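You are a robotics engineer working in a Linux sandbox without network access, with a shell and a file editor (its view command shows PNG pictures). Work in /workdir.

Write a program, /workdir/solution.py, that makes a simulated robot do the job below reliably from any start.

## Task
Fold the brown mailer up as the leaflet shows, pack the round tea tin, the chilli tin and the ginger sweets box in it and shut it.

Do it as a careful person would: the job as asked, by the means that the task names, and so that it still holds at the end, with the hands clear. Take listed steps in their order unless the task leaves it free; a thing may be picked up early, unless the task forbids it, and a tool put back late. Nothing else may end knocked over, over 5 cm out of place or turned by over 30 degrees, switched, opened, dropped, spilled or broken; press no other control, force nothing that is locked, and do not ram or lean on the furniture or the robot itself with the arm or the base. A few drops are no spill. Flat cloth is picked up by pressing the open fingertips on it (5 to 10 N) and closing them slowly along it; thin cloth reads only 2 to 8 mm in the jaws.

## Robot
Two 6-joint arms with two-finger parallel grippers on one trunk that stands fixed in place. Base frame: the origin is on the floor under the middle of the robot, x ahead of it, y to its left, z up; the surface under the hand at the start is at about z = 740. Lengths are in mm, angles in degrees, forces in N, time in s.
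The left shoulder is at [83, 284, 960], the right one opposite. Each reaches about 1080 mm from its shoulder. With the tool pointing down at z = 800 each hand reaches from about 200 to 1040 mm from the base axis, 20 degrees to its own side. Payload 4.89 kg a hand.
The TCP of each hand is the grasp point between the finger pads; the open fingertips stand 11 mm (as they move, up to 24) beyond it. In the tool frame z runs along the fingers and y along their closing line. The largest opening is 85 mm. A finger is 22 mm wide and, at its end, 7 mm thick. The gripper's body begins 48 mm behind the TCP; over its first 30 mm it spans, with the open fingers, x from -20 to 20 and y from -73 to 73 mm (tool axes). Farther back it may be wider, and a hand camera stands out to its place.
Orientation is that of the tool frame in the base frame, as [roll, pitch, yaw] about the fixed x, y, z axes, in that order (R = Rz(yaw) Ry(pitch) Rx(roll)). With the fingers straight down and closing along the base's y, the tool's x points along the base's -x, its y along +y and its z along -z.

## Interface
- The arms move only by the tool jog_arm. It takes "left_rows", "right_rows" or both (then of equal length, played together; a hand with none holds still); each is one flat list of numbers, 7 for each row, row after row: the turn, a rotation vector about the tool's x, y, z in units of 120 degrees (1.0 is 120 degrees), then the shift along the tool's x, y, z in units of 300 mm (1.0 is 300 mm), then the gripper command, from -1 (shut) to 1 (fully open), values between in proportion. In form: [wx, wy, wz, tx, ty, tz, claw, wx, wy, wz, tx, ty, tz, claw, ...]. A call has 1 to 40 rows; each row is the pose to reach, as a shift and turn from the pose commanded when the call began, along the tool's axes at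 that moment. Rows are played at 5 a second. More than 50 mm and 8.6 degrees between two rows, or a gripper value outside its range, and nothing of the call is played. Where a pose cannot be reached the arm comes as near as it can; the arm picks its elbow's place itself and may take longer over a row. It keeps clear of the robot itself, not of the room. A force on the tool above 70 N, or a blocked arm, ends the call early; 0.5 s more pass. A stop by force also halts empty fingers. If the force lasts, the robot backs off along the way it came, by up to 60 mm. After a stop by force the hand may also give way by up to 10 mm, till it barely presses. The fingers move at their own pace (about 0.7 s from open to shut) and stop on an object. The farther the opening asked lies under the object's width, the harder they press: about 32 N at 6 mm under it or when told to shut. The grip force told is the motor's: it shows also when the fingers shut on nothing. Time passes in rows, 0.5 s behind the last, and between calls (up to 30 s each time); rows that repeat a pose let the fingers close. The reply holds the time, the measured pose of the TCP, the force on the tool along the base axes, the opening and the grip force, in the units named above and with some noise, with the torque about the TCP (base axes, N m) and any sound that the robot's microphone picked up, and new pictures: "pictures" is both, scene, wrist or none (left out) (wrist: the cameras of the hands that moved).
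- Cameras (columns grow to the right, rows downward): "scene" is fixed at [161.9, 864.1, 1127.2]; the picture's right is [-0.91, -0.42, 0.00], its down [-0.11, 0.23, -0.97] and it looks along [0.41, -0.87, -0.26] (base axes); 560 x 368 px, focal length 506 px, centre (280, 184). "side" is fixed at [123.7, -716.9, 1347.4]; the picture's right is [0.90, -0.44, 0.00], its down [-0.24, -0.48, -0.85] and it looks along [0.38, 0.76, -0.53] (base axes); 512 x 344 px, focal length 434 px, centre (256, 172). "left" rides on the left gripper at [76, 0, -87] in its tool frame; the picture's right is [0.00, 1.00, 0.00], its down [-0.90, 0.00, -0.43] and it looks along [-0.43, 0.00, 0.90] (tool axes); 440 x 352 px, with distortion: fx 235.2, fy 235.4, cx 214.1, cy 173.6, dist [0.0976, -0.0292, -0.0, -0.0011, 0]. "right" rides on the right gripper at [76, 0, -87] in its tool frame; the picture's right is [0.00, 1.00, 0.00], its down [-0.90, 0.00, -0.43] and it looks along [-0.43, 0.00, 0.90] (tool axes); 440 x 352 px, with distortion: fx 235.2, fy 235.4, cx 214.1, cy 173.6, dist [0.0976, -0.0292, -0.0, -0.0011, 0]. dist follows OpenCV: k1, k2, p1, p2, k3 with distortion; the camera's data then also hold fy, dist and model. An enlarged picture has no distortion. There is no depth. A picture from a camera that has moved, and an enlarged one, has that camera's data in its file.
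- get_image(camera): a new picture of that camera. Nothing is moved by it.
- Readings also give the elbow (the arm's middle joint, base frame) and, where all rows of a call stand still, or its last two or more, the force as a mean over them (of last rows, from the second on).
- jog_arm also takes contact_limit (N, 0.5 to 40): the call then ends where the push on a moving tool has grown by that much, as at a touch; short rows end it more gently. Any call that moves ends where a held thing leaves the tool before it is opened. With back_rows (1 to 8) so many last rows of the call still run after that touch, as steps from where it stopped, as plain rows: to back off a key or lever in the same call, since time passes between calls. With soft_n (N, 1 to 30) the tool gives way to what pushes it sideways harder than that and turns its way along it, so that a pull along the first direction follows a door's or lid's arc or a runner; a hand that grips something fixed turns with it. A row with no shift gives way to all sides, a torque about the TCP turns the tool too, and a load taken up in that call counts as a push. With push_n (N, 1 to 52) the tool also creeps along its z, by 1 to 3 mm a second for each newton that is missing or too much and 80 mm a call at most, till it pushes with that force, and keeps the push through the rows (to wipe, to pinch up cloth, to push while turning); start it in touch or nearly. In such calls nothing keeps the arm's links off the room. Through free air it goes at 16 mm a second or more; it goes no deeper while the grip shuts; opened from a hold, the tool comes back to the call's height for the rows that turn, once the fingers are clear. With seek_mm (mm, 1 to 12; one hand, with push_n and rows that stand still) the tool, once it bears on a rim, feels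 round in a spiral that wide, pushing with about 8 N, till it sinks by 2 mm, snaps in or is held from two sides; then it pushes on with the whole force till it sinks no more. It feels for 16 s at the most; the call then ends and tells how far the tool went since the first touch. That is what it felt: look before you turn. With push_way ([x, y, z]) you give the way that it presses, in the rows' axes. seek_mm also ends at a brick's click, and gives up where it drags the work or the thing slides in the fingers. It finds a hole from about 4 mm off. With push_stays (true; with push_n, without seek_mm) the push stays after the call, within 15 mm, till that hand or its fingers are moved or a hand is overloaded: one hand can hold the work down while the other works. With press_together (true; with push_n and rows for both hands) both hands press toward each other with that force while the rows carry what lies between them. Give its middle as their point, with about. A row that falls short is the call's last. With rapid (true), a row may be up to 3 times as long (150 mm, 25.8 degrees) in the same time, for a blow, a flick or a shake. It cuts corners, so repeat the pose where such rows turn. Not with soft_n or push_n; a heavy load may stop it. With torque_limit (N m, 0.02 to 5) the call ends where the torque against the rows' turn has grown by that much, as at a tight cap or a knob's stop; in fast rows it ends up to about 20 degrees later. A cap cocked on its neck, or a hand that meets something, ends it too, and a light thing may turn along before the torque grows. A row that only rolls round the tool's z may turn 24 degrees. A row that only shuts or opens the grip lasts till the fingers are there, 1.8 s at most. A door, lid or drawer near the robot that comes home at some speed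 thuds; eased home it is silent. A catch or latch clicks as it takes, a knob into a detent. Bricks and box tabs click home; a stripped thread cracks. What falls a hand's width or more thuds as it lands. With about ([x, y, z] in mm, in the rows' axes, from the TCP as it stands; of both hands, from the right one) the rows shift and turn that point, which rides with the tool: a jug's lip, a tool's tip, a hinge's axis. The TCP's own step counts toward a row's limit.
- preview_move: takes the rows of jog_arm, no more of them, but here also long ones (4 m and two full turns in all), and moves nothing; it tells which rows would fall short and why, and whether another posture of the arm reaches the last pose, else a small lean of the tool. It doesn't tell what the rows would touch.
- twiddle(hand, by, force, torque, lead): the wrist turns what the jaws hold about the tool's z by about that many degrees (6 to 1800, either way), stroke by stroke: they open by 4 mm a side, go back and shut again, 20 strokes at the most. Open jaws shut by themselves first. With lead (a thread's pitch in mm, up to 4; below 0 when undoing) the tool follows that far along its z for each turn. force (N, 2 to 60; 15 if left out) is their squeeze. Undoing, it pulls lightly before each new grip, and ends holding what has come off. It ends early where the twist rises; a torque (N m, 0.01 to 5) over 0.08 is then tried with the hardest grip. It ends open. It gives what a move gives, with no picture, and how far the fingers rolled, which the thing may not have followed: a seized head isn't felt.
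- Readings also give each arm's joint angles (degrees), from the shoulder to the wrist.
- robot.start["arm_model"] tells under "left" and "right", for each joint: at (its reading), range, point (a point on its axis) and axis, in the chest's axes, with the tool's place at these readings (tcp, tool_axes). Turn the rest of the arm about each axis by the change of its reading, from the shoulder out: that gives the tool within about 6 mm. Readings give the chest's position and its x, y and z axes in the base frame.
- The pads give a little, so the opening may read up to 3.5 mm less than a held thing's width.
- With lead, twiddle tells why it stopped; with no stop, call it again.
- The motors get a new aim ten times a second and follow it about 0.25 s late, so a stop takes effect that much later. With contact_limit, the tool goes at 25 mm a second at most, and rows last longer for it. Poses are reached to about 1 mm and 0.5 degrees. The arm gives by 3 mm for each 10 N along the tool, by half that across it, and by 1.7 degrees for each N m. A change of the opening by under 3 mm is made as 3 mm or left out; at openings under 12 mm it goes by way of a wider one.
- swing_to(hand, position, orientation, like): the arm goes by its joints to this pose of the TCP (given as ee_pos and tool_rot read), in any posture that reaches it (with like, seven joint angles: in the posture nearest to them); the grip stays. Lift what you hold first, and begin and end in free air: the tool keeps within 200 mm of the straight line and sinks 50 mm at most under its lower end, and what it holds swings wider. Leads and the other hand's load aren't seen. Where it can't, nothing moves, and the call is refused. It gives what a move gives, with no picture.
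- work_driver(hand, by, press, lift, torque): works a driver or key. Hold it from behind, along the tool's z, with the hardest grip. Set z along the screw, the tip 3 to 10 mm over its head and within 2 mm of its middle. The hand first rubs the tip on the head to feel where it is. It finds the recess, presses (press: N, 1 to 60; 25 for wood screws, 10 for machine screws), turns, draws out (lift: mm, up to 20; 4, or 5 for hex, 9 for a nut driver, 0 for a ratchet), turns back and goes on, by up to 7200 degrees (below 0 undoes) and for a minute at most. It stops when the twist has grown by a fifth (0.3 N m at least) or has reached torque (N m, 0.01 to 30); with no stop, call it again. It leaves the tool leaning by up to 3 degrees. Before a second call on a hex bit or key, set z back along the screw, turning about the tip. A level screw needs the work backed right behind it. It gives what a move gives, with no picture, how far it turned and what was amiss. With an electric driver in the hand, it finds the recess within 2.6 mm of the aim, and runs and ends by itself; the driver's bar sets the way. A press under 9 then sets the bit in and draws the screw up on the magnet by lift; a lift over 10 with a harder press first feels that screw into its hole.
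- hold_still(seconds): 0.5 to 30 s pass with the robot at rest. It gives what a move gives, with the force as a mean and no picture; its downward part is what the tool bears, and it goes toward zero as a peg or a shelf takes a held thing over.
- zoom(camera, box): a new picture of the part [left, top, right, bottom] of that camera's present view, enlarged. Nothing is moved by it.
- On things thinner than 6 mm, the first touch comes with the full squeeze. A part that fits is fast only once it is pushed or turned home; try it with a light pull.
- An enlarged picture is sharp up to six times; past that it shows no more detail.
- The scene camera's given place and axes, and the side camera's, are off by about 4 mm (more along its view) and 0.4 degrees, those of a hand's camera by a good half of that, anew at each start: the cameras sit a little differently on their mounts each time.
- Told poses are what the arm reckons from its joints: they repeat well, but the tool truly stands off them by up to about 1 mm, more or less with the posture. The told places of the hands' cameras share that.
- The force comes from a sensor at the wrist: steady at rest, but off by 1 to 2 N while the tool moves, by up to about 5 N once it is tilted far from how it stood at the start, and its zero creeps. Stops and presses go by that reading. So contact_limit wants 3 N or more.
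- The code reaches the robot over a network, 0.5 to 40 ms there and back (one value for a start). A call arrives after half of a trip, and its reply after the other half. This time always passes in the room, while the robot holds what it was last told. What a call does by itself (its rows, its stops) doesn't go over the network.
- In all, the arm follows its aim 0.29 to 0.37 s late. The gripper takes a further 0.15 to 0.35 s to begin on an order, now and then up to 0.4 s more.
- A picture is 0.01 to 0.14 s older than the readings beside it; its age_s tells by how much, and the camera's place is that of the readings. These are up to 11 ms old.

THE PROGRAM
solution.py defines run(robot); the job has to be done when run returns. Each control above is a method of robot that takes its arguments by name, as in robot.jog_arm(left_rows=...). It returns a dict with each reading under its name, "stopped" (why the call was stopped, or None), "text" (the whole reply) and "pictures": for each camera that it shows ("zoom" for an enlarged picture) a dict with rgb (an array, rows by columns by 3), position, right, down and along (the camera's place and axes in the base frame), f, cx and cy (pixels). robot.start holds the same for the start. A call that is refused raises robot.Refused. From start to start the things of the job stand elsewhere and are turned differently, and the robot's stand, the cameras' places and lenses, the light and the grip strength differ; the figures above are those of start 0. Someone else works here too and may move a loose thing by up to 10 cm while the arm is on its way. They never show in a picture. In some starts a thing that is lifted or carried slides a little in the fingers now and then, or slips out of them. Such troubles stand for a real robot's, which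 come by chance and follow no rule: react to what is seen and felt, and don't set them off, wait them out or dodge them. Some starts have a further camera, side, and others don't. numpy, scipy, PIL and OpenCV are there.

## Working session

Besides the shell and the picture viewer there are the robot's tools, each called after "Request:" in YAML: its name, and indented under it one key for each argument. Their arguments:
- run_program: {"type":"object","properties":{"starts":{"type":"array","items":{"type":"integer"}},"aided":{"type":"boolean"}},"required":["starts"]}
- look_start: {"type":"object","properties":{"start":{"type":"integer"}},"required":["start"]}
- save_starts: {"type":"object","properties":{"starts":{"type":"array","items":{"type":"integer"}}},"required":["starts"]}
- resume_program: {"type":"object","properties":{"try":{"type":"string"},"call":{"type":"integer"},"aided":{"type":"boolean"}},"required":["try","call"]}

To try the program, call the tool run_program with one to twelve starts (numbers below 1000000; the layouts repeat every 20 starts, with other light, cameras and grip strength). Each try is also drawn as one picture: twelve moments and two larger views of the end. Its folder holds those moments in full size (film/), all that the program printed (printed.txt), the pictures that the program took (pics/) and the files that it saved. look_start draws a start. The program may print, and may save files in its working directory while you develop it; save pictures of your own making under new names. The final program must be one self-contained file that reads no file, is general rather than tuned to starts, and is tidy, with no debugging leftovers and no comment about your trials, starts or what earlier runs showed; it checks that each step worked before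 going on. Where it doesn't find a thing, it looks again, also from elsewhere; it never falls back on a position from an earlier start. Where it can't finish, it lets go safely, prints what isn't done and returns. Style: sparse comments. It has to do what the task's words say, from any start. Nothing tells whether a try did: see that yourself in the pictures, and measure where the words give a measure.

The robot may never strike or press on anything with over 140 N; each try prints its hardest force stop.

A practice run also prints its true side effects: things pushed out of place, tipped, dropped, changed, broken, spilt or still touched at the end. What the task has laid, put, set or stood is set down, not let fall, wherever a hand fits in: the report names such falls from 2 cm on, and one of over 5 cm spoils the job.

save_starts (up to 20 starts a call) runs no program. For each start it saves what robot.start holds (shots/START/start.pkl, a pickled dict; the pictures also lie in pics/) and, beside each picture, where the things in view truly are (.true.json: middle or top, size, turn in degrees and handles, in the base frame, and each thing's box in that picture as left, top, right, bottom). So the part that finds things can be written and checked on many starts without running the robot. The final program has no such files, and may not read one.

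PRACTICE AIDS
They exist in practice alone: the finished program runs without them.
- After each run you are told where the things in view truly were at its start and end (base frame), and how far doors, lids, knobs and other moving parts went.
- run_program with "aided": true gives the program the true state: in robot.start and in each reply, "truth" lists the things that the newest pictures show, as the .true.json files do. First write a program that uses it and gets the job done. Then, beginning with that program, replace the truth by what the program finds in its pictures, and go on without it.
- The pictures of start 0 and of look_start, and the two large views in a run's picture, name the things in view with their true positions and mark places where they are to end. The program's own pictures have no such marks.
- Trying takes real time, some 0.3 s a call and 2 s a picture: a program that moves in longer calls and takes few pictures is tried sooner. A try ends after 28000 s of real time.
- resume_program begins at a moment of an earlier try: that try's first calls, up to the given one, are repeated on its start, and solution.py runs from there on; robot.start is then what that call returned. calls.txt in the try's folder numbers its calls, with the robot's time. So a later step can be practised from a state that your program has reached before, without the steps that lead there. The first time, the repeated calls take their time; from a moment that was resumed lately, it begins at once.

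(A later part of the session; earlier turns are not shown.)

```bash
cd /workdir; cat src/f_job.py; cat src/d_goods.py src/e_shut.py
```

```text
LOOKOUTS = ((330, 60, FRONT), (130, 20, FRONT), (0, 0, OWN), (0, 0, ACROSS), (330, -60, FRONT), (200, 0, OWN), (520, 60, FRONT),
            (330, 200, FRONT))


class Job(Rig):
    def __init__(self, robot):
        super().__init__(robot)
        self.fixes = {camera: np.zeros(6) for camera in ('left', 'right', 'scene', 'side')}
        self.tea = Good('round tea tin', 'blue', 49, 49, 22, slant=15)
        self.chilli = Good('chilli tin', 'red', 43, 43, 24, slant=4)
        self.ginger = Good('ginger sweets box', 'yellow', 70, 42, 20, slant=10)
        self.goods = [self.tea, self.chilli, self.ginger]
        self.plan = self.station = None
        self.folds = FLAT

    def view(self, hand, pose=None, frame=None):
        if pose:
            hand.travel(pose, frame)
        return View(hand.name, self.robot.get_image(camera=hand.name)['pictures'][hand.name])

    def aside(self, hand):
        hand.go(at((400, 20, 310), tool(FRONT), 85), step=45, turn=8)

    def survey(self):
        views = [View(camera, picture) for camera, picture in self.reply['pictures'].items()]
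        for hand in (self.left, self.right):
            hand.go(hand.now().moved(z=320 - hand.now().tip()[2]))
        blank = Plan(views, self.fixes).find_blank()
        for x, y in ((80, 50), (300, 50), (80, 250)):
            if blank is None:
                views += [self.view(hand, at((x + 80, y, 330), tool(FRONT), 85)) for hand in (self.left, self.right)]
                blank = Plan(views, self.fixes).find_blank()
        if blank is None:
            raise Trouble('the mailer was not found')
        self.box = Frame(*blank.world((0, 75, 0))[:2], -90)
        for hand in (self.right, self.left):
            self.aside(self.other(hand))
            for _ in range(2):
                near = [self.view(hand, at((0, 0, 300), tool(camera), 85)) for camera in (OWN, FRONT, ACROSS)]
                blank = Plan(near, self.fixes).find_blank() or blank
                place, share = fit_mailer(near, self.fixes, FLAT, blank, calibrate=True)
                if share > 0.6:
                    break
            views += near
        views.append(self.view(self.left, at((330, 10, 300), tool(FRONT), 85)))
        self.box, self.plan = place, Plan(views, self.fixes)
        for good in self.goods:
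            if not self.spot(good, views[-4:]):
                self.search(good)
        self.choose_places()

    def choose_places(self):
        """Where both arms have room, given the leaflet at the back."""
        free = np.uint8(self.plan.table + self.plan.card >= 1)
        for good in self.goods:
            cv2.circle(free, self.plan.cell(good.frame.origin)[::-1], int((good.radius + 30) / Plan.CELL), 1, -1)
        free = cv2.morphologyEx(free, cv2.MORPH_CLOSE, np.ones((4, 4), np.uint8))
        x = self.box.origin[0]
        (row, first), (_, last) = self.plan.cell(vec(x + 230, -320)), self.plan.cell(vec(x, 0))
        blocked = np.flatnonzero((free[row:, first:last] == 0).sum(1) >= 4)
        limit = x + 230 + Plan.CELL * (blocked[0] if len(blocked) else 100)
        x = np.clip(limit - 190, 410, 480)
        self.station = Frame(x, np.interp(x, [410, 480], [-125, -145]), np.interp(x, [410, 480], [-82, -88]))

    def spot(self, good, views):
        found = [item for view in views for item in good.find(view, self.fixes[view.camera], self.by_tray) if item[0] < 1.3]
        if found:
            good.frame = min(found, key=lambda item: item[0])[1]
        return bool(found)

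    def search(self, good):
        square = Frame(*self.box.origin[:2], -90)
        for x, y, camera in LOOKOUTS:
            pose = at((x, y, 300), tool(camera), 85)
            if self.left.reaches([pose], square) and self.spot(good, [self.view(self.left, pose, square)]):
                return
        raise Trouble(f'the {good.name} was not found')

    def locate(self, hand, folds):
        """Finds the mailer again, wherever it has got to."""
        views, self.folds = [], folds
        for camera in (FRONT, OWN):
            views.append(self.view(hand, at((0, 40 if folds else 75, 280), tool(camera), 85)))
            place, share = fit_mailer(views, self.fixes, folds, self.box)
            if share < 0.6:
                starts = [self.box.moved(x, y) for x in (-70, 0, 70) for y in (-70, 0, 70)]
                place, share = max((fit_mailer(views, self.fixes, folds, start) for start in starts), key=lambda item: item[1])
            if share >= 0.6:
                self.box = place
                return views[-1]
        raise Trouble('the mailer does not look as it should')

    def by_tray(self, point, margin=0):
        return self.folds == TRAY and (np.abs(self.box.local(point)[:2]) < vec(88, 54) + margin).all()

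    def pick(self, good):
        hand = self.left
        for _ in range(6):
            aim = good.frame
            if self.by_tray(good.frame.origin, 120):
                view = self.locate(hand, TRAY)
            else:
                lean = np.interp(hand.reach(aim.origin), [260, 360], [-12, 15])
                view = self.view(hand, at((0, 0, 110), tool(FRONT, FRONT, lean), 85), Frame(*aim.origin[:2], -90))
            if not self.spot(good, [view]):
                self.search(good)
            if np.linalg.norm(good.frame.origin - aim.origin) < 30:
                obstacles = np.vstack([self.box.world(edge_points(panels(self.folds).values()))]
                                      + [other.outline() for other in self.goods if other is not good])
                ranked = sorted(grips(good, 3 * self.by_tray(good.frame.origin)), key=lambda grip: -min(grip.room(hand, obstacles), 5))
                grip = next((grip for grip in ranked if hand.reaches([grip.wide.moved(z=100), grip.wide], grip.frame)), None)
                if grip and grasp(hand, grip):
                    return grip
        raise Trouble(f'the {good.name} could not be picked up')

    def in_the_way(self, point, radius):
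        x, y, _ = self.station.local(point)
        return x > -(285 if y < 130 + radius else 170) - radius

    def parking_place(self, good):
        room = distance_to(self.plan.table < 1) * Plan.CELL
        places = [vec(x, y, TABLE) for x in range(300, 720, 10) for y in range(60, 420, 10)]
        places = [p for p in places if not self.in_the_way(p, good.radius + 10) and self.left.reach(p) > 375
                  and room[self.plan.cell(p)] > good.radius + 15
                  and all(other.distance(p[None])[0] > good.radius + 30 for other in self.goods if other is not good)]
        if not places:
            raise Trouble(f'no free place for the {good.name}')
        return Frame(*min(places, key=lambda p: np.linalg.norm(p - good.frame.origin))[:2], -90)

    def park(self, grip):
        good, place = grip.good, self.parking_place(grip.good)
        way = [(0, 0, 32)]
        if self.by_tray(good.frame.origin, 120):
            gate = place.local(self.box.world((-205, 0, 0)))
            way.insert(0, (-gate[0], gate[1], 72 if grip.floor else 32))
        if carry(self.left, grip, way, place):
            good.frame = place
        else:
            self.search(good)

    def clear_way(self):
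        for good in sorted(self.goods, key=lambda good: -good.frame.origin[1]):
            for _ in range(4):
                if self.in_the_way(good.frame.origin, good.radius):
                    self.park(self.pick(good))

    def place_blank(self):
        self.left.travel(REST.moved(80, 0, 40), self.station)
        for _ in range(5):
            self.locate(self.right, FLAT)
            if cramped(self.right, self.box):
                push_left(self.right)
            elif near_trunk(self.box):
                push_back(self.right)
            else:
                return
        raise Trouble('the blank could not be brought within reach')

    def grip_front(self):
        """Pins the back wall and gets the front wall into the right hand, the rest of the blank swung up."""
        for _ in range(3):
            self.place_blank()
            self.right.travel(at((60, -70, 200), tool(OWN), 50))
            pin_back(self.left)
            place, share = fit_mailer([self.view(self.right)], self.fixes, FLAT, self.box)
            unmoved = share > 0.6 and np.linalg.norm(place.origin - self.box.origin) < 6
            if unmoved and any(lift_front(self.right) for _ in range(3)):
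                return
            self.right.travel(REST.moved(z=60))
            unpin(self.left)
        raise Trouble('the front wall could not be lifted')

    def stand_walls(self):
        self.grip_front()
        raise_base(self.right)
        unpin(self.left)
        lay_base(self.right)
        slide_to(self.right, self.station)
        set_walls(self.right, self.left)
        self.locate(self.right, WALLS)
        self.right.go(REST)

    def fold_ears(self):
        left, right = self.left, self.right
        press(right, 50, -9, 22)
        for end in (1, -1):
            fold_ear(left, end)
        left.go(REST)
        press(left, 50, -9, 22)
        leave(right)
        for end in (1, -1):
            fold_ear(right, end)
        square_walls(right)

    def roll_sides(self):
        self.lock_side(self.right)
        clamp(self.right)
        leave(self.left)
        self.lock_side(self.left)
        self.left.go(REST)
        unclamp(self.right)

    def lock_side(self, hand):
        if not any(pry_side(hand) for _ in range(3)):
            raise Trouble(f'the {hand.name} wall could not be lifted')
        heard = self.clicks
        for first in (0, 44):
            roll_side(hand, first)
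            click_side(hand)
            seat_side(hand)
            if self.clicks > heard:
                return
        raise Trouble(f'the {hand.name} wall did not click home')

    def pack(self):
        self.right.go(REST.moved(60, 0, 60))
        self.locate(self.left, TRAY)
        self.put_in(self.tea, -17, 23, -41)
        self.put_in(self.chilli, -17, -23, -42)
        self.put_in(self.ginger, 23, 0)
        self.left.travel(REST.moved(z=60))

    def put_in(self, good, x, y, pushed_to=None):
        hand = self.left
        for _ in range(6):
            grip = self.pick(good)
            if not grip.usual:
                self.park(grip)
                continue
            way = [] if grip.floor else [(190, 0, 32), (140, 0, 72)]
            arrived = carry(hand, grip, way + [(x, y, 72)], self.box)
            if arrived and pushed_to:
                nudge(hand, good, x, pushed_to, y)
            if not self.spot(good, [self.locate(hand, TRAY)]):
                self.search(good)
            if arrived and (np.abs(self.box.local(good.outline())[:, :2]) < (72, 56)).all():
                return
        raise Trouble(f'the {good.name} could not be put in')

    def fold_lid(self):
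        left, right = self.left, self.right
        clamp(left)
        slide_to(left, Frame(max(self.station.origin[0], 470), -140, -90))
        fold_wing(right)
        clamp(right)
        unclamp(left)
        fold_wing(left)
        fold_flap(left)
        unclamp(right)

    def shut(self):
        for again in (False, True, True):
            bear_on_wall(self.right)
            if again:
                reopen_lid(self.left)
            tuck_lid(self.left)
            self.left.go(REST)
            leave(self.right)
            view = self.view(self.right, at((0, 40, 280), tool(FRONT), 85))
            self.right.go(REST)
            (_, shut), (ajar_at, ajar) = (fit_mailer([view], self.fixes, folds, self.box) for folds in (SHUT, AJAR))
            if shut > max(ajar, 0.75):
                return
            self.box = ajar_at
        raise Trouble('the lid does not stay shut')

    def let_go(self, hand):
        opening = hand.read('opening')
        hand.aim = hand.measured().open(hand.aim.w)
        if opening > max(hand.aim.w + 5, 35):
            hand.go(hand.now().moved(z=-hand.now().tip()[2]), contact_limit=4)
        pose = hand.now().open(min(opening + 8, 85))
        hand.go([pose] * 4 + [pose.drawn(60)])
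        hand.travel(REST.moved(z=80))

    def steps(self):
        return [self.survey, self.clear_way, self.stand_walls, self.fold_ears, self.roll_sides, self.pack, self.fold_lid, self.shut]


def run(robot):
    job = Job(robot)
    steps = job.steps()
    try:
        while steps:
            steps[0]()
            steps.pop(0)
        print('The mailer is folded, packed and shut.')
    except (Trouble, robot.Refused) as trouble:
        print(f'Stopped: {trouble}. Not done:', ', '.join(step.__name__.replace('_', ' ') for step in steps))
        for hand in (job.left, job.right):
            with suppress(Trouble, robot.Refused):
                job.let_go(hand)


class Grip:
    """A way to hold a good: the fingers shut along the frame's X and lean to its front."""

    def __init__(self, good, frame, width, slant, floor):
        self.good, self.frame, self.width, self.slant, self.floor = good, frame, width, slant, floor
        self.usual = (width, slant) == (good.width, good.slant)
        self.wide = self.pose(0, 0, floor, spare=min(8 if floor else 20, 85 - width))

    def pose(self, x, y, z, spare=-10):
        """With the good's bottom at that place."""
        return at((x, y, z + self.good.height - 13), tool(FRONT, FRONT, self.slant), self.width).open(self.width + spare)

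    def room(self, hand, obstacles):
        """How near the open gripper comes to these points on its way down."""
        pose = hand.world(self.wide, self.frame)
        boxes = vec(((-11, pose.w / 2, 0), (11, pose.w / 2 + 13, 42)), ((-19, 0, 38), (19, pose.w / 2 + 32, 100)),
                    ((-54, 0, 99), (40, 42, 300)), ((0, 0, 109), (100, 16, 145)))
        points = np.vstack([(obstacles - pose.moved(z=z).tip()) @ pose.R for z in range(0, 220, 15)])
        points = np.c_[points[:, 0], np.abs(points[:, 1]), -points[:, 2]]
        return min(np.linalg.norm(points - np.clip(points, low, high), axis=1).min() for low, high in boxes)


def grips(good, floor):
    """The usual grips come first."""
    turns = (0, 20, -20, 45, -45, 70, -70, 90, -90)
    for slant in (good.slant, 4, 15, -12):
        if good.round:
            yield from (Grip(good, Frame(*good.frame.origin[:2], turn - 90), good.width, slant, floor) for turn in turns)
        else:
            yield Grip(good, good.frame, good.width, slant, floor)
            yield Grip(good, good.frame.moved(yaw=90 if good.frame.yaw < -90 else -90), good.length, slant, floor)


def grasp(hand, grip):
    """Goes down round the good and shuts the fingers; tells whether it is held."""
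    hand.travel(grip.wide.moved(z=32), grip.frame)
    if hand.go(grip.wide, grip.frame, contact_limit=8) is None:
        hand.go([grip.pose(0, 0, grip.floor)] * 5, grip.frame)
        if holds(hand, grip):
            return True
    let_go = hand.now(grip.frame).open(grip.wide.w)
    hand.go([let_go] * 4 + [let_go.moved(z=80)], grip.frame)
    return False


def holds(hand, grip):
    return abs(hand.read('opening') - grip.width) < 4.5


def carry(hand, grip, way, frame):
    """Lifts the good, takes it along the way, lowers it till it stands and lets go. Tells whether it got there."""
    x, y, _ = way[-1]
    lifted = hand.now(frame).moved(z=72 if grip.floor else 32)
    for pose in [lifted] + [grip.pose(*point) for point in way] + [grip.pose(x, y, 18)]:
        if hand.go(pose, frame) or not holds(hand, grip):
            hand.go([hand.now(frame).moved(z=40)] * 2, frame)
            return False
    hand.go(grip.pose(x, y, -7), frame, contact_limit=4)
    held, pose = holds(hand, grip), hand.now(frame).open(grip.width + 5)
    hand.go([pose] * 4 + [pose.drawn(30)], frame)
    return held


def nudge(hand, good, start, end, y):
    """Pushes a tin along the tray's floor with the shut fingers."""
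    def spot(x, z=11):
        return at((x + good.radius + 12, y, z), tool(FRONT, FRONT, good.slant))

    hand.go([spot(start + 9, 45)] * 4)
    if hand.go(spot(start + 9), contact_limit=5) is None:
        hand.go([spot(end), spot(end), spot(end + 4)], step=8)


def clamp(hand):
    grip = at((84.6, -22, 40), spin('x', 15) @ tool(FRONT), 34)
    hand.go([grip.drawn(70).moved(10), grip.drawn(45), grip]
            + [at((84.6, -22, 40), grip.R, w) for w in (20, 12, 0, 0, 0, 0)])
    if not 6 < hand.read('opening') < 14:
        raise Trouble(f'the {hand.name} wall is not in the fingers')


def unclamp(hand):
    grip = hand.now().open(30)
    hand.go([grip] * 4 + [grip.drawn(50), grip.drawn(80).moved(40), REST])


def wing_poke(angle):
    out, normal = vec(cosd(angle), -sind(angle), 0), vec(-sind(angle), -cosd(angle), 0)
    R = spin('x', np.interp(angle, [0, 90, 160], [-12, 8, 25])) @ spin('y', np.interp(angle, [0, 90], [45, 30])) @ tool(FRONT)
    return poke(vec(77, 54.5, 73) + 35 * out - 1.5 * normal, normal, R)


def fold_wing(hand):
    start = wing_poke(-20).moved(y=10)
    for _ in range(3):
        hand.go([start.moved(60, -80, 50), start.moved(60, 0, 20), start])
        stays = overbend(hand, wing_poke, 165, 10)
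        hand.go([hand.now().moved(60, -30, 40), REST])
        if stays:
            return
    raise Trouble(f'the {hand.name} wing does not stay folded')


def along(angle):
    """The direction that is tipped forward from the vertical by the angle."""
    return vec(0, -sind(angle), cosd(angle))


def on_lid(angle, distance=104.3):
    return vec(0, 55, 60.5) + distance * along(angle)


def fold_flap(hand):
    def grip(bend, opening=0, radius=24):
        lid = -bend / 8.5
        point = on_lid(lid) + (10, 0, 0) + radius * along(lid + bend)
        return at(point, spin('x', lid + bend) @ tool(OWN, OWN, 15), opening)

    hand.go([grip(0, 40, 85).moved(60, -70), grip(0, 40, 85), grip(0, 40)] + [grip(0)] * 5)
    if hand.read('opening') < 1.5:
        raise Trouble('the flap is not in the fingers')
    hand.go([grip(a) for a in [*range(6, 85, 6), 85, 85, *range(79, 49, -6)]] + [grip(48, 30)] * 4 + [grip(48, 30, 75)])


def bear_on_wall(hand):
    """Holds the tray down with one finger on the wall's top, out of the lid's way."""
    def spot(z):
        return at((86, 20, z), tool(FRONT, OWN, 35), 16, y=8)

    hand.go([spot(120).moved(40), spot(68).moved(3)])
    hand.go([spot(62)] + [spot(52)] * 3, step=5)


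def cage(lid):
    """The rear finger on the lid, the front one bending the flap in."""
    flap = lid + np.interp(lid, [0, 22, 42, 54, 62, 70], [46, 72, 106, 124, 124, 116])
    lean = np.interp(lid, [25, 54, 62, 70], [0, 6, 12, 17])
    pad = on_lid(lid) + 30 * along(flap) + 1.5 * along(flap - 90)
    normal, across = along(lid - 90), along(lean - 90)
    width = np.clip(((on_lid(lid) - pad) @ normal + 1.5) / (across @ normal), 40, 80)
    return at(pad + across * width / 2, spin('x', lean) @ tool(OWN), width)


def tuck_lid(hand):
    def pushing(lid):
        opening = cage(70).w
        point = on_lid(lid, np.interp(lid, [70, 78], [58, 72])) + 1.5 * along(lid - 90)
        return at(point, spin('x', np.interp(lid, [70, 78], [17, 0])) @ tool(OWN), opening, y=-opening / 2)

    hand.go([cage(0).moved(0, -40, 40), cage(0).moved(z=40), cage(0)])
    hand.go([cage(a) for a in range(2, 71, 2)], step=10)
    hand.go([pushing(a) for a in range(72, 91, 2)] + [pushing(90).moved(z=-2.5)] * 3, step=10)
    hand.rig.wait(20)
    hand.go([pushing(90).moved(z=10), pushing(90).moved(z=110)], step=15)


def reopen_lid(hand):
    """Pushes a lid that has sprung up back by the flap's edge."""
    def spot(lid):
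        return at(on_lid(lid) + 52.7 * along(lid + 45) - (0, 10, 18), tool(OWN))

    hand.travel(spot(55).moved(y=-20))
    hand.go([spot(a) for a in range(55, -20, -5)] + [spot(-15).moved(0, -50, 0), spot(-15).moved(0, -50, 60)])
```

```bash
cd /workdir; cat src/b_see.py; cat dev.py; cat exp_main.py; cat exp.py; cat stub.py; cat S L M
```

```text
# Right half of the blank. Panel: parent, a point of its crease, the crease's axis, outline.
EAR = [(85, 57), (134.7, 57), (134.7, 94.7), (110, 108.7), (85, 110.7)]
PANELS = {
    'base': (None, (0, 0), (1, 0), [(0, -54), (88, -54), (88, 54), (0, 54)]),
    'front': ('base', (0, -54), (-1, 0), [(0, -54), (85, -54), (85, -112.7), (10.5, -112.7), (7, -105), (0, -102)]),
    'back': ('base', (0, 54), (1, 0), [(0, 54), (85, 54), (85, 113), (0, 113)]),
    'front_ear': ('front', (85, 0), (0, -1), [(x, -y) for x, y in EAR]),
    'back_ear': ('back', (85, 0), (0, -1), EAR),
    'outer': ('base', (88, 0), (0, -1), [(88, -55.3), (147.3, -55.3), (147.3, 55.3), (88, 55.3)]),
    'top': ('outer', (147.3, 0), (0, -1), [(147.3, -52), (154, -52), (154, 52), (147.3, 52)]),
    'inner': ('top', (154, 0), (0, -1), [(154, -51), (211, -48.3), (211, 48.3), (154, 51)]),
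    'lid': ('back', (0, 113), (1, 0), [(0, 113), (77, 113), (77, 217.3), (0, 217.3)]),
    'wing': ('lid', (77, 0), (0, -1), [(77, 116), (105, 130), (126.7, 160), (126.7, 193.5), (77, 210.5)]),
    'flap': ('lid', (0, 217.3), (1, 0), [(0, 217.3), (72.3, 217.3), (72.3, 255), (60, 270), (0, 270)]),
}
FLAT = {}
WALLS = dict(front=84, back=85)
TRAY = dict(front=90, back=90, front_ear=90, back_ear=90, outer=90, top=90, inner=90)
AJAR = dict(TRAY, lid=52, wing=90, flap=46)
SHUT = dict(TRAY, lid=90, wing=90, flap=90)


def panels(folds):
    placed, shapes = {None: (np.eye(3), np.zeros(3))}, {}
    for name, (parent, point, axis, outline) in PANELS.items():
        R0, t0 = placed[parent]
        R, point = Rotation.from_rotvec(vec(*axis, 0) * folds.get(name, 0), degrees=True).as_matrix(), vec(*point, 1.5)
        R, t = placed[name] = R0 @ R, t0 + R0 @ (point - R @ point)
        half = np.c_[outline, np.full(len(outline), 1.5)] @ R.T + t
        shapes[name, 1], shapes[name, -1] = half, half * (-1, 1, 1)
    return shapes


def edge_points(polygons, spacing=4):
    return np.vstack([np.linspace(a, b, int(np.linalg.norm(b - a) / spacing) + 1, endpoint=False)
                      for polygon in polygons for a, b in zip(polygon, np.roll(polygon, -1, 0))])


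def distance_to(mask):
    return cv2.distanceTransform((~mask).astype(np.uint8), cv2.DIST_L2, cv2.DIST_MASK_PRECISE)


def grown(mask, size):
    return cv2.dilate(mask.astype(np.uint8), np.ones((size, size), np.uint8)) > 0


class View:
    """A picture with its pixels sorted into table, card and the goods' colours."""
    FINE = 2

    def __init__(self, camera, picture):
        self.camera, self.picture = camera, picture
        self.axes = np.array([picture[k] for k in ('right', 'down', 'along')], float)
        rgb = cv2.GaussianBlur(np.float32(picture['rgb']), (0, 0), 0.7)
        rgb = cv2.resize(rgb, None, fx=self.FINE, fy=self.FINE, interpolation=cv2.INTER_LINEAR) + 1
        self.size = rgb.shape[:2]
        glare, self.light = rgb[..., 0] > 248, rgb[..., 0]
        green = (rgb[..., 1] > 1.06 * rgb[..., 0]) & (rgb[..., 1] > 1.04 * rgb[..., 2]) & (rgb[..., 1] > 60) & (rgb[..., 1] < 245)
        if green.mean() > 0.02:
            cast = np.median(rgb[green], 0) / (120, 145, 127)
            rgb = np.float32(rgb * cast[1] / cast)
        r, g, b = cv2.split(rgb)
        hue, saturation, value = cv2.split(cv2.cvtColor(rgb, cv2.COLOR_RGB2HSV))
        lit, warm = value > 45, (r - b) / (r + b) > np.where(glare, 0.035, 0.085)
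        self.table = lit & ~warm & (hue > 45) & (hue < 175) & (saturation > 0.07)
        self.card = lit & warm & (hue > 17) & (hue < 110)
        self.colours = {
            'blue': lit & (hue > 200) & (hue < 255) & (saturation > 0.25),
            'red': lit & ((hue < 14) | (hue > 340)) & (saturation > 0.3),
            'yellow': lit & (hue > 40) & (hue < 80) & (g - b > 0.3 * g),
        }
        self.to_card, self.to_table = distance_to(self.card) / self.FINE, distance_to(self.table) / self.FINE

    def project(self, points, fix):
        """Pixels of the fine picture; fix is the camera's shift and turn on its mount."""
        seen = ((points - self.picture['position']) @ self.axes.T - fix[:3]) @ Rotation.from_rotvec(fix[3:], degrees=True).as_matrix()
        x, y = np.clip(seen[:, :2] / np.maximum(seen[:, 2:], 1), -1.4, 1.4).T
        dist = self.picture.get('dist')
        k1, k2, p1, p2, k3 = np.zeros(5) if dist is None else dist
        r2 = x * x + y * y
        scale = 1 + k1 * r2 + k2 * np.minimum(r2, 1.7) ** 2 + k3 * r2 ** 3
        x, y = x * scale + 2 * p1 * x * y + p2 * (r2 + 2 * x * x), y * scale + p1 * (r2 + 2 * y * y) + 2 * p2 * x * y
        f = self.picture['f']
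        return np.c_[f * x + self.picture['cx'], self.picture.get('fy', f) * y + self.picture['cy']] * self.FINE - 0.5

    def inside(self, pixels, margin=3):
        return ((pixels > margin) & (pixels < vec(*self.size[::-1]) - 1 - margin)).all(1)

    def sample(self, image, pixels, order=1):
        return map_coordinates(image, pixels.T[::-1], order=order, mode='nearest')

    def blobs(self, colour):
        """Outlines of patches that stand out, and whether they show the colour, which gloss may hide."""
        tint = self.colours[colour]
        for mask in (tint, ~self.table, *(tint | (self.light > level) for level in (100, 130, 165, 205))):
            mask = cv2.morphologyEx(np.uint8(mask), cv2.MORPH_OPEN, np.ones((5, 5), np.uint8))
            mask = cv2.morphologyEx(mask, cv2.MORPH_CLOSE, np.ones((7, 7), np.uint8))
            for contour in cv2.findContours(mask, cv2.RETR_LIST, cv2.CHAIN_APPROX_NONE)[0]:
                x, y, width, height = cv2.boundingRect(contour)
                if width > 15:
                    yield contour, tint[y:y + height, x:x + width].mean() > 0.15

    def drawn(self, polygons, fix):
        mask = np.zeros(self.size, np.uint8)
        for polygon in polygons:
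            pixels = np.int32(self.project(edge_points([polygon], 20), fix) * 16)
            cv2.fillPoly(mask, [pixels], 1, shift=4)
        return cv2.morphologyEx(mask, cv2.MORPH_CLOSE, np.ones((7, 7), np.uint8)) > 0


class Plan:
    """The table from above, pieced together from several views."""
    CELL, CORNER, SHAPE = 4.0, vec(60, -800), (230, 350)

    def __init__(self, views, fixes):
        cells = self.CORNER + self.CELL * np.indices(self.SHAPE).reshape(2, -1).T
        points = np.c_[cells, np.full(len(cells), TABLE)]
        self.card, self.table = np.zeros((2, *self.SHAPE), np.float32)
        for view in views:
            pixels = view.project(points, fixes[view.camera])
            weight = view.inside(pixels) * (1 if view.camera in ('left', 'right') else 0.3)
            self.card += (view.sample(view.card, pixels, 0) * weight).reshape(self.SHAPE)
            self.table += (view.sample(view.table, pixels, 0) * weight).reshape(self.SHAPE)

    def cell(self, point):
        return tuple(np.clip(np.round((point[:2] - self.CORNER) / self.CELL), 0, np.array(self.SHAPE) - 1).astype(int).tolist())

    def find_blank(self):
        votes = np.pad(np.float32(np.sign(self.card - self.table)), 80)
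        best = (0, None)
        for yaw in range(-180, 180, 4):
            shape = np.zeros((161, 161), np.uint8)
            for polygon in panels(FLAT).values():
                cv2.fillPoly(shape, [np.int32((polygon @ spin('z', yaw).T)[:, 1::-1] / self.CELL * 16 + 80 * 16)], 1, shift=4)
            template = np.float32(2.0 * shape - grown(shape, 11))
            score = cv2.matchTemplate(votes, template, cv2.TM_CCORR) / np.abs(template).sum()
            if score.max() > best[0]:
                place = self.CORNER + self.CELL * vec(*np.unravel_index(score.argmax(), score.shape))
                best = (score.max(), Frame(*place, yaw))
        return best[1] if best[0] > 0.45 else None


def fit_mailer(views, fixes, folds, frame, calibrate=False):
    """Lays the mailer's outline on the border between card and table. Returns the frame and the share that agrees."""
    shapes = panels(folds)
    loose = ('lid', 'wing', 'flap', 'front_ear', 'back_ear') * (folds in (WALLS, TRAY)) + ('front', 'back') * (folds == WALLS)
    points = edge_points([polygon for (name, _), polygon in shapes.items() if name not in loose])
    cameras = sorted({view.camera for view in views}) if calibrate else []
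    spread = np.r_[1e3, 1e3, 1e3, 1.0, np.tile([2, 2, 2, 0.2, 0.2, 0.2], len(cameras))]
    state = np.zeros(len(spread))

    def unpack(state):
        found = dict(fixes, **{camera: state[4 + 6 * i:10 + 6 * i] for i, camera in enumerate(cameras)})
        return frame.moved(*state[:3]), found

    def gaps(state):
        place, found = unpack(state)
        return np.concatenate([view.sample(border, view.project(place.world(rim), found[view.camera])) - state[3]
                               for view, border, rim in zip(views, borders, rims)])

    borders = [view.to_card - view.to_table for view in views]
    for scale in (8, 3, 1, 0.5):
        place, found = unpack(state)
        rims = []
        for view in views:
            fix = found[view.camera]
            pixels = view.project(place.world(points), fix)
            depth = view.sample(distance_to(~view.drawn([place.world(p) for p in shapes.values()], fix)), pixels)
            clear = np.minimum(view.sample(view.to_card, pixels), view.sample(view.to_table, pixels)) < 1
            rims.append(points[view.inside(pixels, 8) & (depth < 2.2) & clear])
        if sum(map(len, rims)) < 25:
            return frame, 0.0

        def residuals(state):
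            gap = gaps(state) / scale
            return np.r_[np.sign(gap) * np.sqrt(np.log1p(gap ** 2)) * min(1, scale), state / spread]

        state = least_squares(lambda s: residuals(s - 100), state + 100, diff_step=1e-3, x_scale=np.minimum(spread, 1), max_nfev=25).x - 100
    place, found = unpack(state)
    share = np.mean(np.abs(gaps(state)) < 1.5)
    if calibrate and share > 0.6:
        fixes.update(found)
    return place, share


class Good:
    def __init__(self, name, colour, length, width, height, slant):
        self.name, self.colour, self.slant = name, colour, slant
        self.length, self.width, self.height, self.round = length, width, height, length == width
        ring = unit(np.arange(0, 360, 10)).T * width / 2 if self.round else vec((1, 1), (1, -1), (-1, -1), (-1, 1)) * (width, length) / 2
        self.corners = np.vstack([np.c_[ring, np.full(len(ring), z)] for z in (0.5, height - 0.5)])
        self.radius, self.frame = np.linalg.norm(ring, axis=1).max(), None

    def outline(self):
        return self.frame.world(edge_points(np.split(self.corners, 2)))

    def distance(self, points):
        """From its outline on the table."""
        offset = np.abs(self.frame.local(points)[:, :2])
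        if self.round:
            return np.linalg.norm(offset, axis=1) - self.radius
        return np.linalg.norm(np.maximum(offset - (self.width / 2, self.length / 2), 0), axis=1)

    def find(self, view, fix, in_tray):
        """Blobs that may be this good, as (misfit in mm, frame). A box's long side is the frame's Y."""
        ways, found = unit(np.arange(0, 360, 15)), []
        for contour, tinted in view.blobs(self.colour):
            pixels = np.float64(contour[:, 0])
            if not view.inside(pixels).all():
                continue
            ray = vec(*((pixels.mean(0) / view.FINE - (view.picture['cx'], view.picture['cy'])) / view.picture['f']), 1) @ view.axes
            depth = (TABLE + self.height / 2 - view.picture['position'][2]) / ray[2]
            per_pixel = depth / view.picture['f'] / view.FINE
            if depth < 0 or not 0.5 < cv2.contourArea(contour) * per_pixel ** 2 / (np.pi * self.radius * self.width / 2) < 3:
                continue
            x, y, _ = middle = view.picture['position'] + depth * ray
            if not tinted and (self.round or not in_tray(middle)):
                continue

            def gaps(s):
                outline = view.project(Frame(*s[:3]).world(self.corners), fix)
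                return ((outline @ ways).max(0) - (pixels @ ways).max(0)) * per_pixel + s[3]

            for yaw in (-90,) if self.round else (-150, -90, -30):
                fit = least_squares(lambda s: np.r_[gaps(s), s[3], 1e-3 * (s[2] - yaw)], (x, y, yaw, 0), loss='soft_l1')
                found.append((np.abs(gaps(fit.x)).mean(), Frame(*fit.x[:2], wrap(fit.x[2] + 90, 180) - 90)))
        return found
# development hooks: logging, truth snaps, resume
import builtins, pickle, os, traceback, functools
from PIL import Image
np.set_printoptions(precision=1, suppress=True, linewidth=200, formatter={'float': lambda x: '%.1f' % x})
_log = open('log.txt', 'a')
def print(*a): builtins.print(*a, file=_log, flush=True)
class Spy:
    def __init__(s, robot): s._r = robot; s.start = dict(robot.start); s.start.setdefault('arm_model', {'left': {'point': [[60, 420, 0]]}, 'right': {'point': [[60, -420, 0]]}}); s.Refused = robot.Refused; s.n = 0; s.truth = {}; s.job = None; s.last = {}
    def __getattr__(s, k):
        f = getattr(s._r, k)
        def g(**kw):
            r = f(**kw); s.n += 1; s.last = {t['name']: t for t in r.get('truth', [])} if r.get('pictures') else {}
            s.truth.update(s.last)
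            extra = [l for l in r['text'].split('\n') if l and not l.startswith(('time', 'left_', 'right_', 'chest', 'left joints', 'right joints', 'stops so far'))]
            if k in ('jog_arm', 'hold_still') and extra and 'as was asked' not in r['text']: print('  [%d]' % s.n, str(extra)[:230])
            return r
        return g
def fr(f): return '(%.1f,%.1f,%.1f)' % (*f.origin[:2], f.yaw)
def show(job, tag='', hands='lr'):
    print('[%d] %s' % (job.robot.n, tag), *['| %s %s F%s w%.0f' % (h.name[0], h.real().tip(), h.force(), h.read('opening')) for h in (job.left, job.right) if h.name[0] in hands])
def delta(job, force=False):
    o = []; seen = job.__dict__.setdefault('seen', {})
    for k, t in sorted(job.robot.last.items()):
        if 'now' in t and k.startswith('brown'):
            if abs(t['now'] - seen.get(k, 0)) > 2.5: o.append('%s %.0f' % (k[13:].replace('right ', 'R').replace('left ', 'L').replace(' wall', '').replace('wall ', ''), t['now'])); seen[k] = t['now']
        elif k == 'brown mailer':
            v = np.r_[job.box.local(t['centre'])[:2], wrap(t['yaw'] - job.box.yaw, 180), t['tilt']]
            if force or abs(v - seen.get(k, 99)).max() > 1.2: o.insert(0, 'box%s' % v); seen[k] = v
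    return ', '.join(o)
def snap(job, tag, p=(0, 0, 50), size=380, cam='scene'):
    if not SNAP: return
    c = job.fixed[cam if cam in job.fixed else 'scene']; cam = cam if cam in job.fixed else 'scene'; d = job.box.world(p) - c['position']; z = d @ c['along']
    u, v = c['f'] * d @ c['right'] / z + c['cx'], c['f'] * d @ c['down'] / z + c['cy']
    Ht, Wd = c['rgb'].shape[:2]; a = min(Wd / 2, c['f'] * size / z / 2); b = a * Ht / Wd
    u = min(max(u, a), Wd - a); v = min(max(v, b), Ht - b)
    r = job.robot.zoom(camera=cam, box=[int(u - a), int(v - b), int(u + a), int(v + b)]); os.makedirs('s', exist_ok=True)
    Image.fromarray(r['pictures']['zoom']['rgb']).save('s/%03d_%s.png' % (job.robot.n, tag))
    print('   <%d %s>' % (job.robot.n, tag), delta(job))
def keep(job, tag):
    d = {k: v for k, v in job.__dict__.items() if k not in ('robot', 'reply', 'left', 'right', 'goods', 'tea', 'chilli', 'ginger')}
    flat = lambda v: ('F', v.origin, v.yaw) if isinstance(v, Frame) else ('P', v.__dict__) if isinstance(v, Plan) else ('V', v)
    pickle.dump(dict(n=job.robot.n, d={k: flat(v) for k, v in d.items()}, aim=[(h.aim.p, h.aim.R, h.aim.w) for h in (job.left, job.right)], goods=[flat(g.frame) for g in job.goods]), open('mark_%s.pkl' % tag, 'wb'))
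def load(job, run, tag):
    import glob
    s = pickle.load(open(glob.glob('/workdir/runs/%s*/mark_%s.pkl' % (run, tag))[0], 'rb'))
    def un(v):
        if v[0] == 'F': return Frame(*v[1][:2], v[2], v[1][2])
        if v[0] == 'P': p = Plan.__new__(Plan); p.__dict__.update(v[1]); return p
        return v[1]
    job.__dict__.update({k: un(v) for k, v in s['d'].items()}); job.robot.n = s['n']
    for h, a in zip((job.left, job.right), s['aim']): h.aim = Pose(*a)
    for g, v in zip(job.goods, s['goods']): g.frame = un(v)
def watch(name, picture=True):
    f = globals()[name]
    @functools.wraps(f)
    def g(hand, *a, **k):
        r = f(hand, *a, **k); job = hand.rig
        show(job, '%s %s%s' % (name, hand.name[0], '' if r is None else ' -> %s' % (np.round(r, 1) if isinstance(r, float) else r)), hand.name[0])
        if picture: snap(job, name + hand.name[0])
        return r
    globals()[name] = g
_feel, _fit, _spot, _locate = Hand.feel, fit_mailer, Job.spot, Job.locate
def feel(s, start, way, **k): r = _feel(s, start, way, **k); print('   feel', way, r and round(r, 1)); return r
def fit_mailer(views, fixes, folds, frame, calibrate=False):
    f, sh = _fit(views, fixes, folds, frame, calibrate)
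    if calibrate or sh > 0.5: print('   fit', fr(f), 'share %.2f' % sh, np.round(fixes[views[0].camera], 2).tolist() if calibrate else '')
    return f, sh
def spot(s, good, views):
    floor = s.folds == TRAY; r = _spot(s, good, views); t = s.robot.truth.get(good.name)
    print('   spot', good.name[:6], r and fr(good.frame), 'err %s' % (good.frame.origin[:2] - t['centre'][:2]) if r and t else '', 'in box %s' % s.box.local(good.frame.origin)[:2] if floor and r else ''); return r
def locate(s, hand, folds):
    was = s.box; v = _locate(s, hand, folds); print('   locate moved', was.local(s.box.origin)[:2], '%.1f' % (s.box.yaw - was.yaw), delta(s, True)); return v
Hand.feel, Job.spot, Job.locate = feel, spot, locate
def play(robot, first=None, last=None, resume=None, job=None):
    if job is None: job = Job(Spy(robot)); job.fixed = {k: p for k, p in robot.start.get('pictures', {}).items() if k in ('scene', 'side')}
    if resume: load(job, *resume)
    steps = job.steps(); names = [s.__name__ for s in steps]
    try:
        for step in steps[names.index(first) if first else 0:names.index(last) + 1 if last else None]:
            keep(job, step.__name__); print('-- %s n=%d t=%.0f' % (step.__name__, job.robot.n, job.reply['time'])); step()
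            if step.__name__ == 'survey': print('   box', fr(job.box), 'station', fr(job.station))
        keep(job, 'end'); print('-- end n=%d t=%.0f' % (job.robot.n, job.reply['time']))
    except Exception:
        print(traceback.format_exc()[-600:]); show(job, 'FAIL'); globals()['SNAP'] = True; snap(job, 'fail', size=600); snap(job, 'fail', size=600, cam='side')
    return job
SNAP = True
def begin(robot, resume):
    job = Job(Spy(robot)); job.fixed = {k: p for k, p in robot.start.get('pictures', {}).items() if k in ('scene', 'side')}
    load(job, *resume); return job
def truebox(job):
    r = job.robot.zoom(camera='scene', box=[200, 100, 560, 330]); t = job.robot.truth['brown mailer']
    return Frame(*t['centre'][:2], job.box.yaw + wrap(t['yaw'] - job.box.yaw, 180))
def TRACE(hand, tag, p=(0, 0, 50), size=380): show(hand.rig, tag, hand.name[0]); snap(hand.rig, tag, p, size)
def angles(job, *names):
    job.robot.zoom(camera='scene', box=[100, 60, 560, 368]); T = job.robot.last
    if 'side' in job.fixed and any('brown mailer ' + n not in T for n in names): job.robot.zoom(camera='side', box=[0, 0, 512, 344]); T = dict(job.robot.last, **T)
    b = T.get('brown mailer'); o = 'box%s ' % job.box.local(b['centre'])[:2] if b else ''
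    return o + ' '.join('%s %.1f' % (n, T['brown mailer ' + n]['now']) for n in names if 'brown mailer ' + n in T)
def tab(job, hand, tag=''):
    s = hand.name; T = {}
    need = ['brown mailer %s %s' % (s, n) for n in ('outer wall', 'wall top', 'inner wall')]
    for cam in ('scene', 'side', hand.name, job.other(hand).name):
        if cam == 'side' and 'side' not in job.fixed or all(n in T for n in need): continue
        job.robot.get_image(camera=cam); T.update(job.robot.last)
    T = dict(job.robot.truth, **T); o, t, i = [T[n]['now'] for n in need]
    p = vec(88, 1.5) + 59.3 * unit(o) + 6.7 * unit(o + t) + 59.7 * unit(o + t + i)
    b = T['brown mailer']
    print('%-14s o %.1f t %.1f i %.1f tab %s' % (tag, o, t, i, p), 'tip', hand.real().tip(), 'F', hand.force(), 'w %.1f' % hand.read('opening'), 'box', job.box.local(b['centre'])[:2] * (hand.side, 1), 'tilt', b['tilt'], 'clicks', job.clicks)
def sync(job, n, lw=0, rw=0):
    job.robot.n = n
    job.left.aim = job.left.measured().open(lw); job.right.aim = job.right.measured().open(rw)
def traced(job, hand, every=3):
    """splits every long go into pieces and prints the side's angles"""
    def go(path, frame=None, **k):
        path = path if isinstance(path, list) else [path]; r = None
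        if len(path) < 6: return Hand.go(hand, path, frame, **k)
        for i in range(0, len(path), every):
            r = Hand.go(hand, path[i:i + every], frame, **k) or r
            if path[i:i + every][-1].tip()[0] < 200 and path[i:i + every][-1].tip()[2] > 5: tab(job, hand, str(i))
        return r
    hand.go = go
for n in ('push_edge', 'raise_base', 'lay_base', 'slide_to', 'set_walls', 'fold_ear', 'square_walls', 'pry_side', 'roll_side', 'click_side', 'seat_side', 'fold_wing', 'fold_flap', 'tuck_lid'): watch(n)
for n in ('press', 'grasp', 'carry', 'nudge', 'clamp', 'bear_on_wall'): watch(n, False)

def main(robot):
    job = begin(robot, ('080_start136', 'roll_sides')); sync(job, 222); job.box = job.box.moved(0.6); h = job.left
    job.right.aim = job.right.world(at((84.6, -22, 40), spin('x', 15) @ tool(FRONT), 0))
    print('grip', job.reply['right_finger_force'])
    traced(job, h, 7); pry_side(h); traced(job, h, 4); roll_side(h, 0)
def run(robot):
    import glob
    g = {}
    src = ''.join(open(f).read() for f in sorted(glob.glob('/workdir/src/*.py')))
    open('sol.py', 'w').write(src); exec(compile(src, 'sol.py', 'exec'), g)
    for f in ('dev.py', 'exp.py'):
        src = open('/workdir/' + f).read()
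        open(f, 'w').write(src)
        exec(compile(src, f, 'exec'), g)
    g['main'](robot)
#!/bin/bash
# S n [tail] : summary of the last n runs
for d in $(ls -d /workdir/runs/* | tail -$1); do echo "== $(basename $d): $(grep -c . $d/log.txt) lines, last step $(grep -e '^-- ' $d/log.txt | tail -1)"; grep -E "passed its limit|out of reach|-> False|Trouble|Error|Refused|blocked|thud" $d/log.txt | cut -c1-170; done
#!/bin/bash
if [ -n "$1" ]; then d=$(ls -d /workdir/runs/$1*); else d=$(ls -d /workdir/runs/* | tail -1); fi; echo $d; cat $d/log.txt
#!/bin/bash
# M run cols scale [patterns]
d=$(ls -d /workdir/runs/$1* | tail -1); c=$2; s=$3; shift; shift; shift
if [ $# = 0 ]; then f=$(ls $d/s/*); else f=""; for p in "$@"; do f="$f $(ls $d/s/*$p*)"; done; fi
python3 /workdir/mont.py /workdir/v/m.png $c $s $f
```

```bash
cd /workdir; ls runs | tail -12; for s in 128 133 134 135 136 137; do echo == $s; grep -E "push|fold_ear|fold_wing" runs/080_start$s/log.txt | cut -c1-170; done; ./L 080_start135
```

```text
077_start130
077_start131
077_start132
078_start128
079_start128
080_start128
080_start133
080_start134
080_start135
080_start136
080_start137
081_start136
== 128
[62] push_edge r | r [150.3 78.3 62.4] F[-2.1 -0.6 0.9] w16
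   <63 push_edger> box[-0.9 -1.2 0.8 0.0]
-- fold_ears n=109 t=279
   push [1.3 1.0 -1.2]
[118] fold_ear l | l [155.5 27.6 92.1] F[-0.0 -0.9 0.4] w0
   <119 fold_earl> back 80, Lback ear 89, Rback ear -8
   push [1.6 -1.2 -0.5]
[126] fold_ear l | l [157.1 -28.2 88.3] F[0.0 -0.1 0.8] w0
   <127 fold_earl> front 82, Lfront ear 93
   push [1.9 0.4 0.1]
[138] fold_ear r | r [156.3 28.1 92.8] F[3.7 1.5 -0.8] w0
   <139 fold_earr> box[0.3 2.3 0.1 0.0], Rback ear 89
   push [0.9 -0.9 -0.4]
[146] fold_ear r | r [157.9 -27.8 89.2] F[2.1 -0.4 0.2] w0
   <147 fold_earr> Rfront ear 93
   push [2.5 0.6 0.1]
[292] fold_wing r | r [230.4 -10.5 190.3] F[1.2 0.3 0.1] w0
   <293 fold_wingr> 
   push [2.0 1.2 0.3]
[302] fold_wing l | l [230.7 -10.4 190.3] F[-0.6 -0.6 -0.1] w0
   <303 fold_wingl> Rlid wing 93
== 133
[51] push_edge r | r [229.6 0.1 62.2] F[0.1 0.5 -0.3] w57
   <52 push_edger> box[-1.1 -1.7 0.0 0.0]
-- fold_ears n=97 t=262
   push [1.6 0.3 0.9]
[106] fold_ear l | l [156.6 27.3 92.6] F[-1.0 0.5 -0.1] w0
   <107 fold_earl> back 79, Lback ear 87, Rback ear -8
   push [1.8 -0.2 0.1]
[114] fold_ear l | l [159.0 -28.3 89.1] F[-0.6 0.1 -0.9] w0
   <115 fold_earl> front 82, Lfront ear 92
   push [1.5 0.4 0.1]
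[126] fold_ear r | r [155.6 28.4 91.8] F[0.5 -0.5 -0.1] w0
   <127 fold_earr> box[0.2 2.6 -0.6 0.0], Rback ear 89
   push [1.5 -0.3 -0.2]
[134] fold_ear r | r [157.9 -27.1 88.6] F[0.3 -0.2 -0.2] w0
   <135 fold_earr> Rfront ear 92
   push [2.9 1.5 0.4]
[278] fold_wing r | r [229.9 -9.9 190.5] F[0.6 -0.2 -0.4] w0
   <279 fold_wingr> 
   push [2.7 1.9 0.9]
[288] fold_wing l | l [230.5 -9.5 190.1] F[-0.3 -1.0 -1.1] w0
   <289 fold_wingl> Rlid wing 93
== 134
[62] push_edge r | r [229.4 -0.3 61.7] F[-0.3 -0.3 0.5] w57
   <63 push_edger> 
-- fold_ears n=110 t=278
   push [1.2 1.1 -0.3]
[119] fold_ear l | l [156.9 27.6 91.0] F[0.9 1.1 0.0] w0
   <120 fold_earl> back 80, Lback ear 88, Rback ear -7
   push [1.3 -0.5 -0.8]
[127] fold_ear l | l [158.3 -28.6 88.3] F[0.1 0.2 0.2] w0
   <128 fold_earl> front 82, Lfront ear 96
   push [1.1 -0.1 0.3]
[139] fold_ear r | r [156.0 27.5 91.9] F[2.6 -1.1 -0.2] w0
   <140 fold_earr> box[-1.6 4.6 0.1 0.0], Rback ear 86
   push [1.2 -0.3 -0.6]
[147] fold_ear r | r [158.0 -28.2 88.4] F[1.7 -1.1 -0.9] w0
   <148 fold_earr> Rfront ear 93
   push [2.2 1.8 1.1]
[291] fold_wing r | r [230.4 -10.0 190.1] F[1.0 -0.9 -0.3] w0
   <292 fold_wingr> 
   push [2.4 1.3 0.7]
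[301] fold_wing l | l [230.2 -10.2 190.1] F[-0.1 -0.0 0.4] w0
   <302 fold_wingl> Rinner 94, Rlid wing 95
== 135
", line 544, in push_left
    push_edge(hand, course, *((213.7, 0, 58) if by_end else (134.7, 78, 16)))
  File "sol.py", line 530, in push_edge
== 136
[62] push_edge r | r [229.0 -0.2 62.3] F[0.2 -0.5 0.6] w58
   <63 push_edger> box[-1.0 -3.1 -0.0 0.0]
-- fold_ears n=108 t=280
   push [1.0 0.7 -0.8]
[117] fold_ear l | l [155.5 27.7 91.8] F[0.4 -1.5 -1.1] w0
   <118 fold_earl> back 78, Lback ear 92, Rback ear -8
   push [1.5 -0.6 -0.2]
[125] fold_ear l | l [157.3 -27.5 88.4] F[0.4 -1.1 -1.1] w0
   <126 fold_earl> front 83, Lfront ear 91
   push [0.7 0.6 0.0]
   push [0.1 0.4 -0.1]
   push [0.6 1.0 0.1]
[151] fold_ear r | r [155.7 27.8 91.5] F[-0.1 0.3 -1.7] w0
   <152 fold_earr> box[0.3 0.7 0.4 0.0], Rback ear 90
   push [1.9 -0.6 -0.4]
[159] fold_ear r | r [157.8 -27.5 88.8] F[0.3 -0.0 -0.8] w0
   <160 fold_earr> Rfront ear 92
== 137
-- fold_ears n=98 t=254
   push [1.6 0.9 0.7]
[107] fold_ear l | l [156.0 27.7 91.5] F[-0.2 -0.7 0.2] w0
   <108 fold_earl> back 79, Lback ear 90, Rback ear -7
   push [1.9 -0.7 -0.3]
[115] fold_ear l | l [157.8 -28.7 87.5] F[0.3 -1.1 -0.7] w0
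   <116 fold_earl> front 82, Lfront ear 94
   push [0.4 0.8 0.0]
   push [1.0 0.4 -0.1]
[134] fold_ear r | r [155.8 28.1 92.4] F[-1.8 0.4 -1.7] w0
   <135 fold_earr> box[-1.6 2.1 -0.7 0.0], Rback ear 88
   push [1.2 0.0 -0.4]
[142] fold_ear r | r [158.1 -28.2 89.1] F[-1.5 -0.0 -0.8] w0
   <143 fold_earr> Rfront ear 91
   push [2.7 1.6 -0.1]
[284] fold_wing r | r [230.2 -10.0 189.9] F[-0.9 -1.0 -0.5] w0
   <285 fold_wingr> 
   push [1.6 0.5 1.0]
[294] fold_wing l | l [229.6 -9.7 190.7] F[-0.2 -0.2 -0.7] w0
   <295 fold_wingl> box[-1.0 1.0 0.0 0.0], Rlid wing 93
/workdir/runs/080_start135
-- survey n=0 t=0
   fit (316.4,-225.0,-81.8) share 0.89 [-0.9, -1.11, -2.9, 0.13, -0.05, -0.03]
   fit (316.5,-225.7,-81.4) share 0.90 [-0.9, 0.36, 0.43, -0.04, 0.07, -0.11]
   spot round  (337.3,91.9,-85.1) err [0.3 -0.1] 
   spot chilli (463.8,131.8,-89.8) err [1.8 -0.2] 
   spot ginger (522.2,27.5,-135.3) err [2.2 -0.5] 
   box (316.5,-225.7,-81.4) station (428.5,-130.3,-83.6)
-- clear_way n=18 t=36
   spot chilli (462.0,130.8,-93.5) err [-0.0 -1.2] 
[24] grasp l -> True | l [330.5 196.8 11.2] F[-0.0 0.2 0.8] w43
[29] carry l -> True | l [393.4 181.6 41.5] F[-0.1 -0.2 -0.3] w48
   spot round  (337.9,91.8,-93.1) err [0.9 -0.2] 
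[35] grasp l -> True | l [311.5 67.2 9.8] F[-0.3 -0.0 0.4] w49
[40] carry l -> True | l [406.2 96.0 39.6] F[-0.0 0.1 -0.3] w55
   spot ginger (519.7,26.7,-133.7) err [-0.3 -1.3] 
[46] grasp l -> True | l [219.4 238.4 7.7] F[0.1 0.5 1.1] w42
[51] carry l -> True | l [301.3 316.8 38.0] F[-0.1 0.1 -0.3] w47
-- stand_walls n=51 t=87
   fit (316.3,-225.0,-81.9) share 0.93 
   locate moved [-0.7 -0.2] -0.4 box[0.1 0.7 -0.1 0.0]
   feel [0.0 0.0 -1.0] 4.3
  [61] ["right hand out of reach, approached as far as the arm can: row 3 (row 3: the arm would meet the robot's body; short by 12.0 mm and 1.0 degrees)"]
  [62] ["right hand out of reach, approached as far as the arm can: row 1 (row 1: the arm would meet the robot's body; short by 12.0 mm and 1.0 degrees)"]
  [63] ["right hand out of reach, approached as far as the arm can: row 1 (row 1: the arm would meet the robot's body; short by 12.0 mm and 1.0 degrees)"]
  [64] ["right hand out of reach, approached as far as the arm can: row 1 (row 1: the arm would meet the robot's body; short by 12.0 mm and 1.0 degrees)"]
  [65] ["right hand out of reach, approached as far as the arm can: row 1 (row 1: the arm would meet the robot's body; short by 12.0 mm and 1.0 degrees)"]
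  [66] ["right hand out of reach, approached as far as the arm can: row 1 (row 1: the arm would meet the robot's body; short by 12.0 mm and 1.0 degrees)"]
  [67] ["right hand out of reach, approached as far as the arm can: row 1 (row 1: the arm would meet the robot's body; short by 12.0 mm and 1.0 degrees)"]
", line 544, in push_left
    push_edge(hand, course, *((213.7, 0, 58) if by_end else (134.7, 78, 16)))
    ~~~~~~~~~^^^^^^^^^^^^^^^^^^^^^^^^^^^^^^^^^^^^^^^^^^^^^^^^^^^^^^^^^^^^^^^^
  File "dev.py", line 57, in g
    r = f(hand, *a, **k); job = hand.rig
  File "sol.py", line 530, in push_edge
    hand.go([hand.local(hand.world(fingers(edge, z), frame)) for frame in course], step=12)
    ~~~~~~~^^^^^^^^^^^^^^^^^^^^^^^^^^^^^^^^^^^^^^^^^^^^^^^^^^^^^^^^^^^^^^^^^^^^^^^^^^^^^^^^
  File "sol.py", line 159, in go
    raise Trouble(f'the {self.name} hand is blocked')
Trouble: the right hand is blocked

[67] FAIL | l [387.6 123.5 229.6] F[-0.2 0.5 0.7] w0 | r [214.4 -2.1 2.2] F[1.2 -0.5 -0.1] w58
   <68 fail> box[-11.8 2.4 -1.1 0.0]
   <69 fail> 
```

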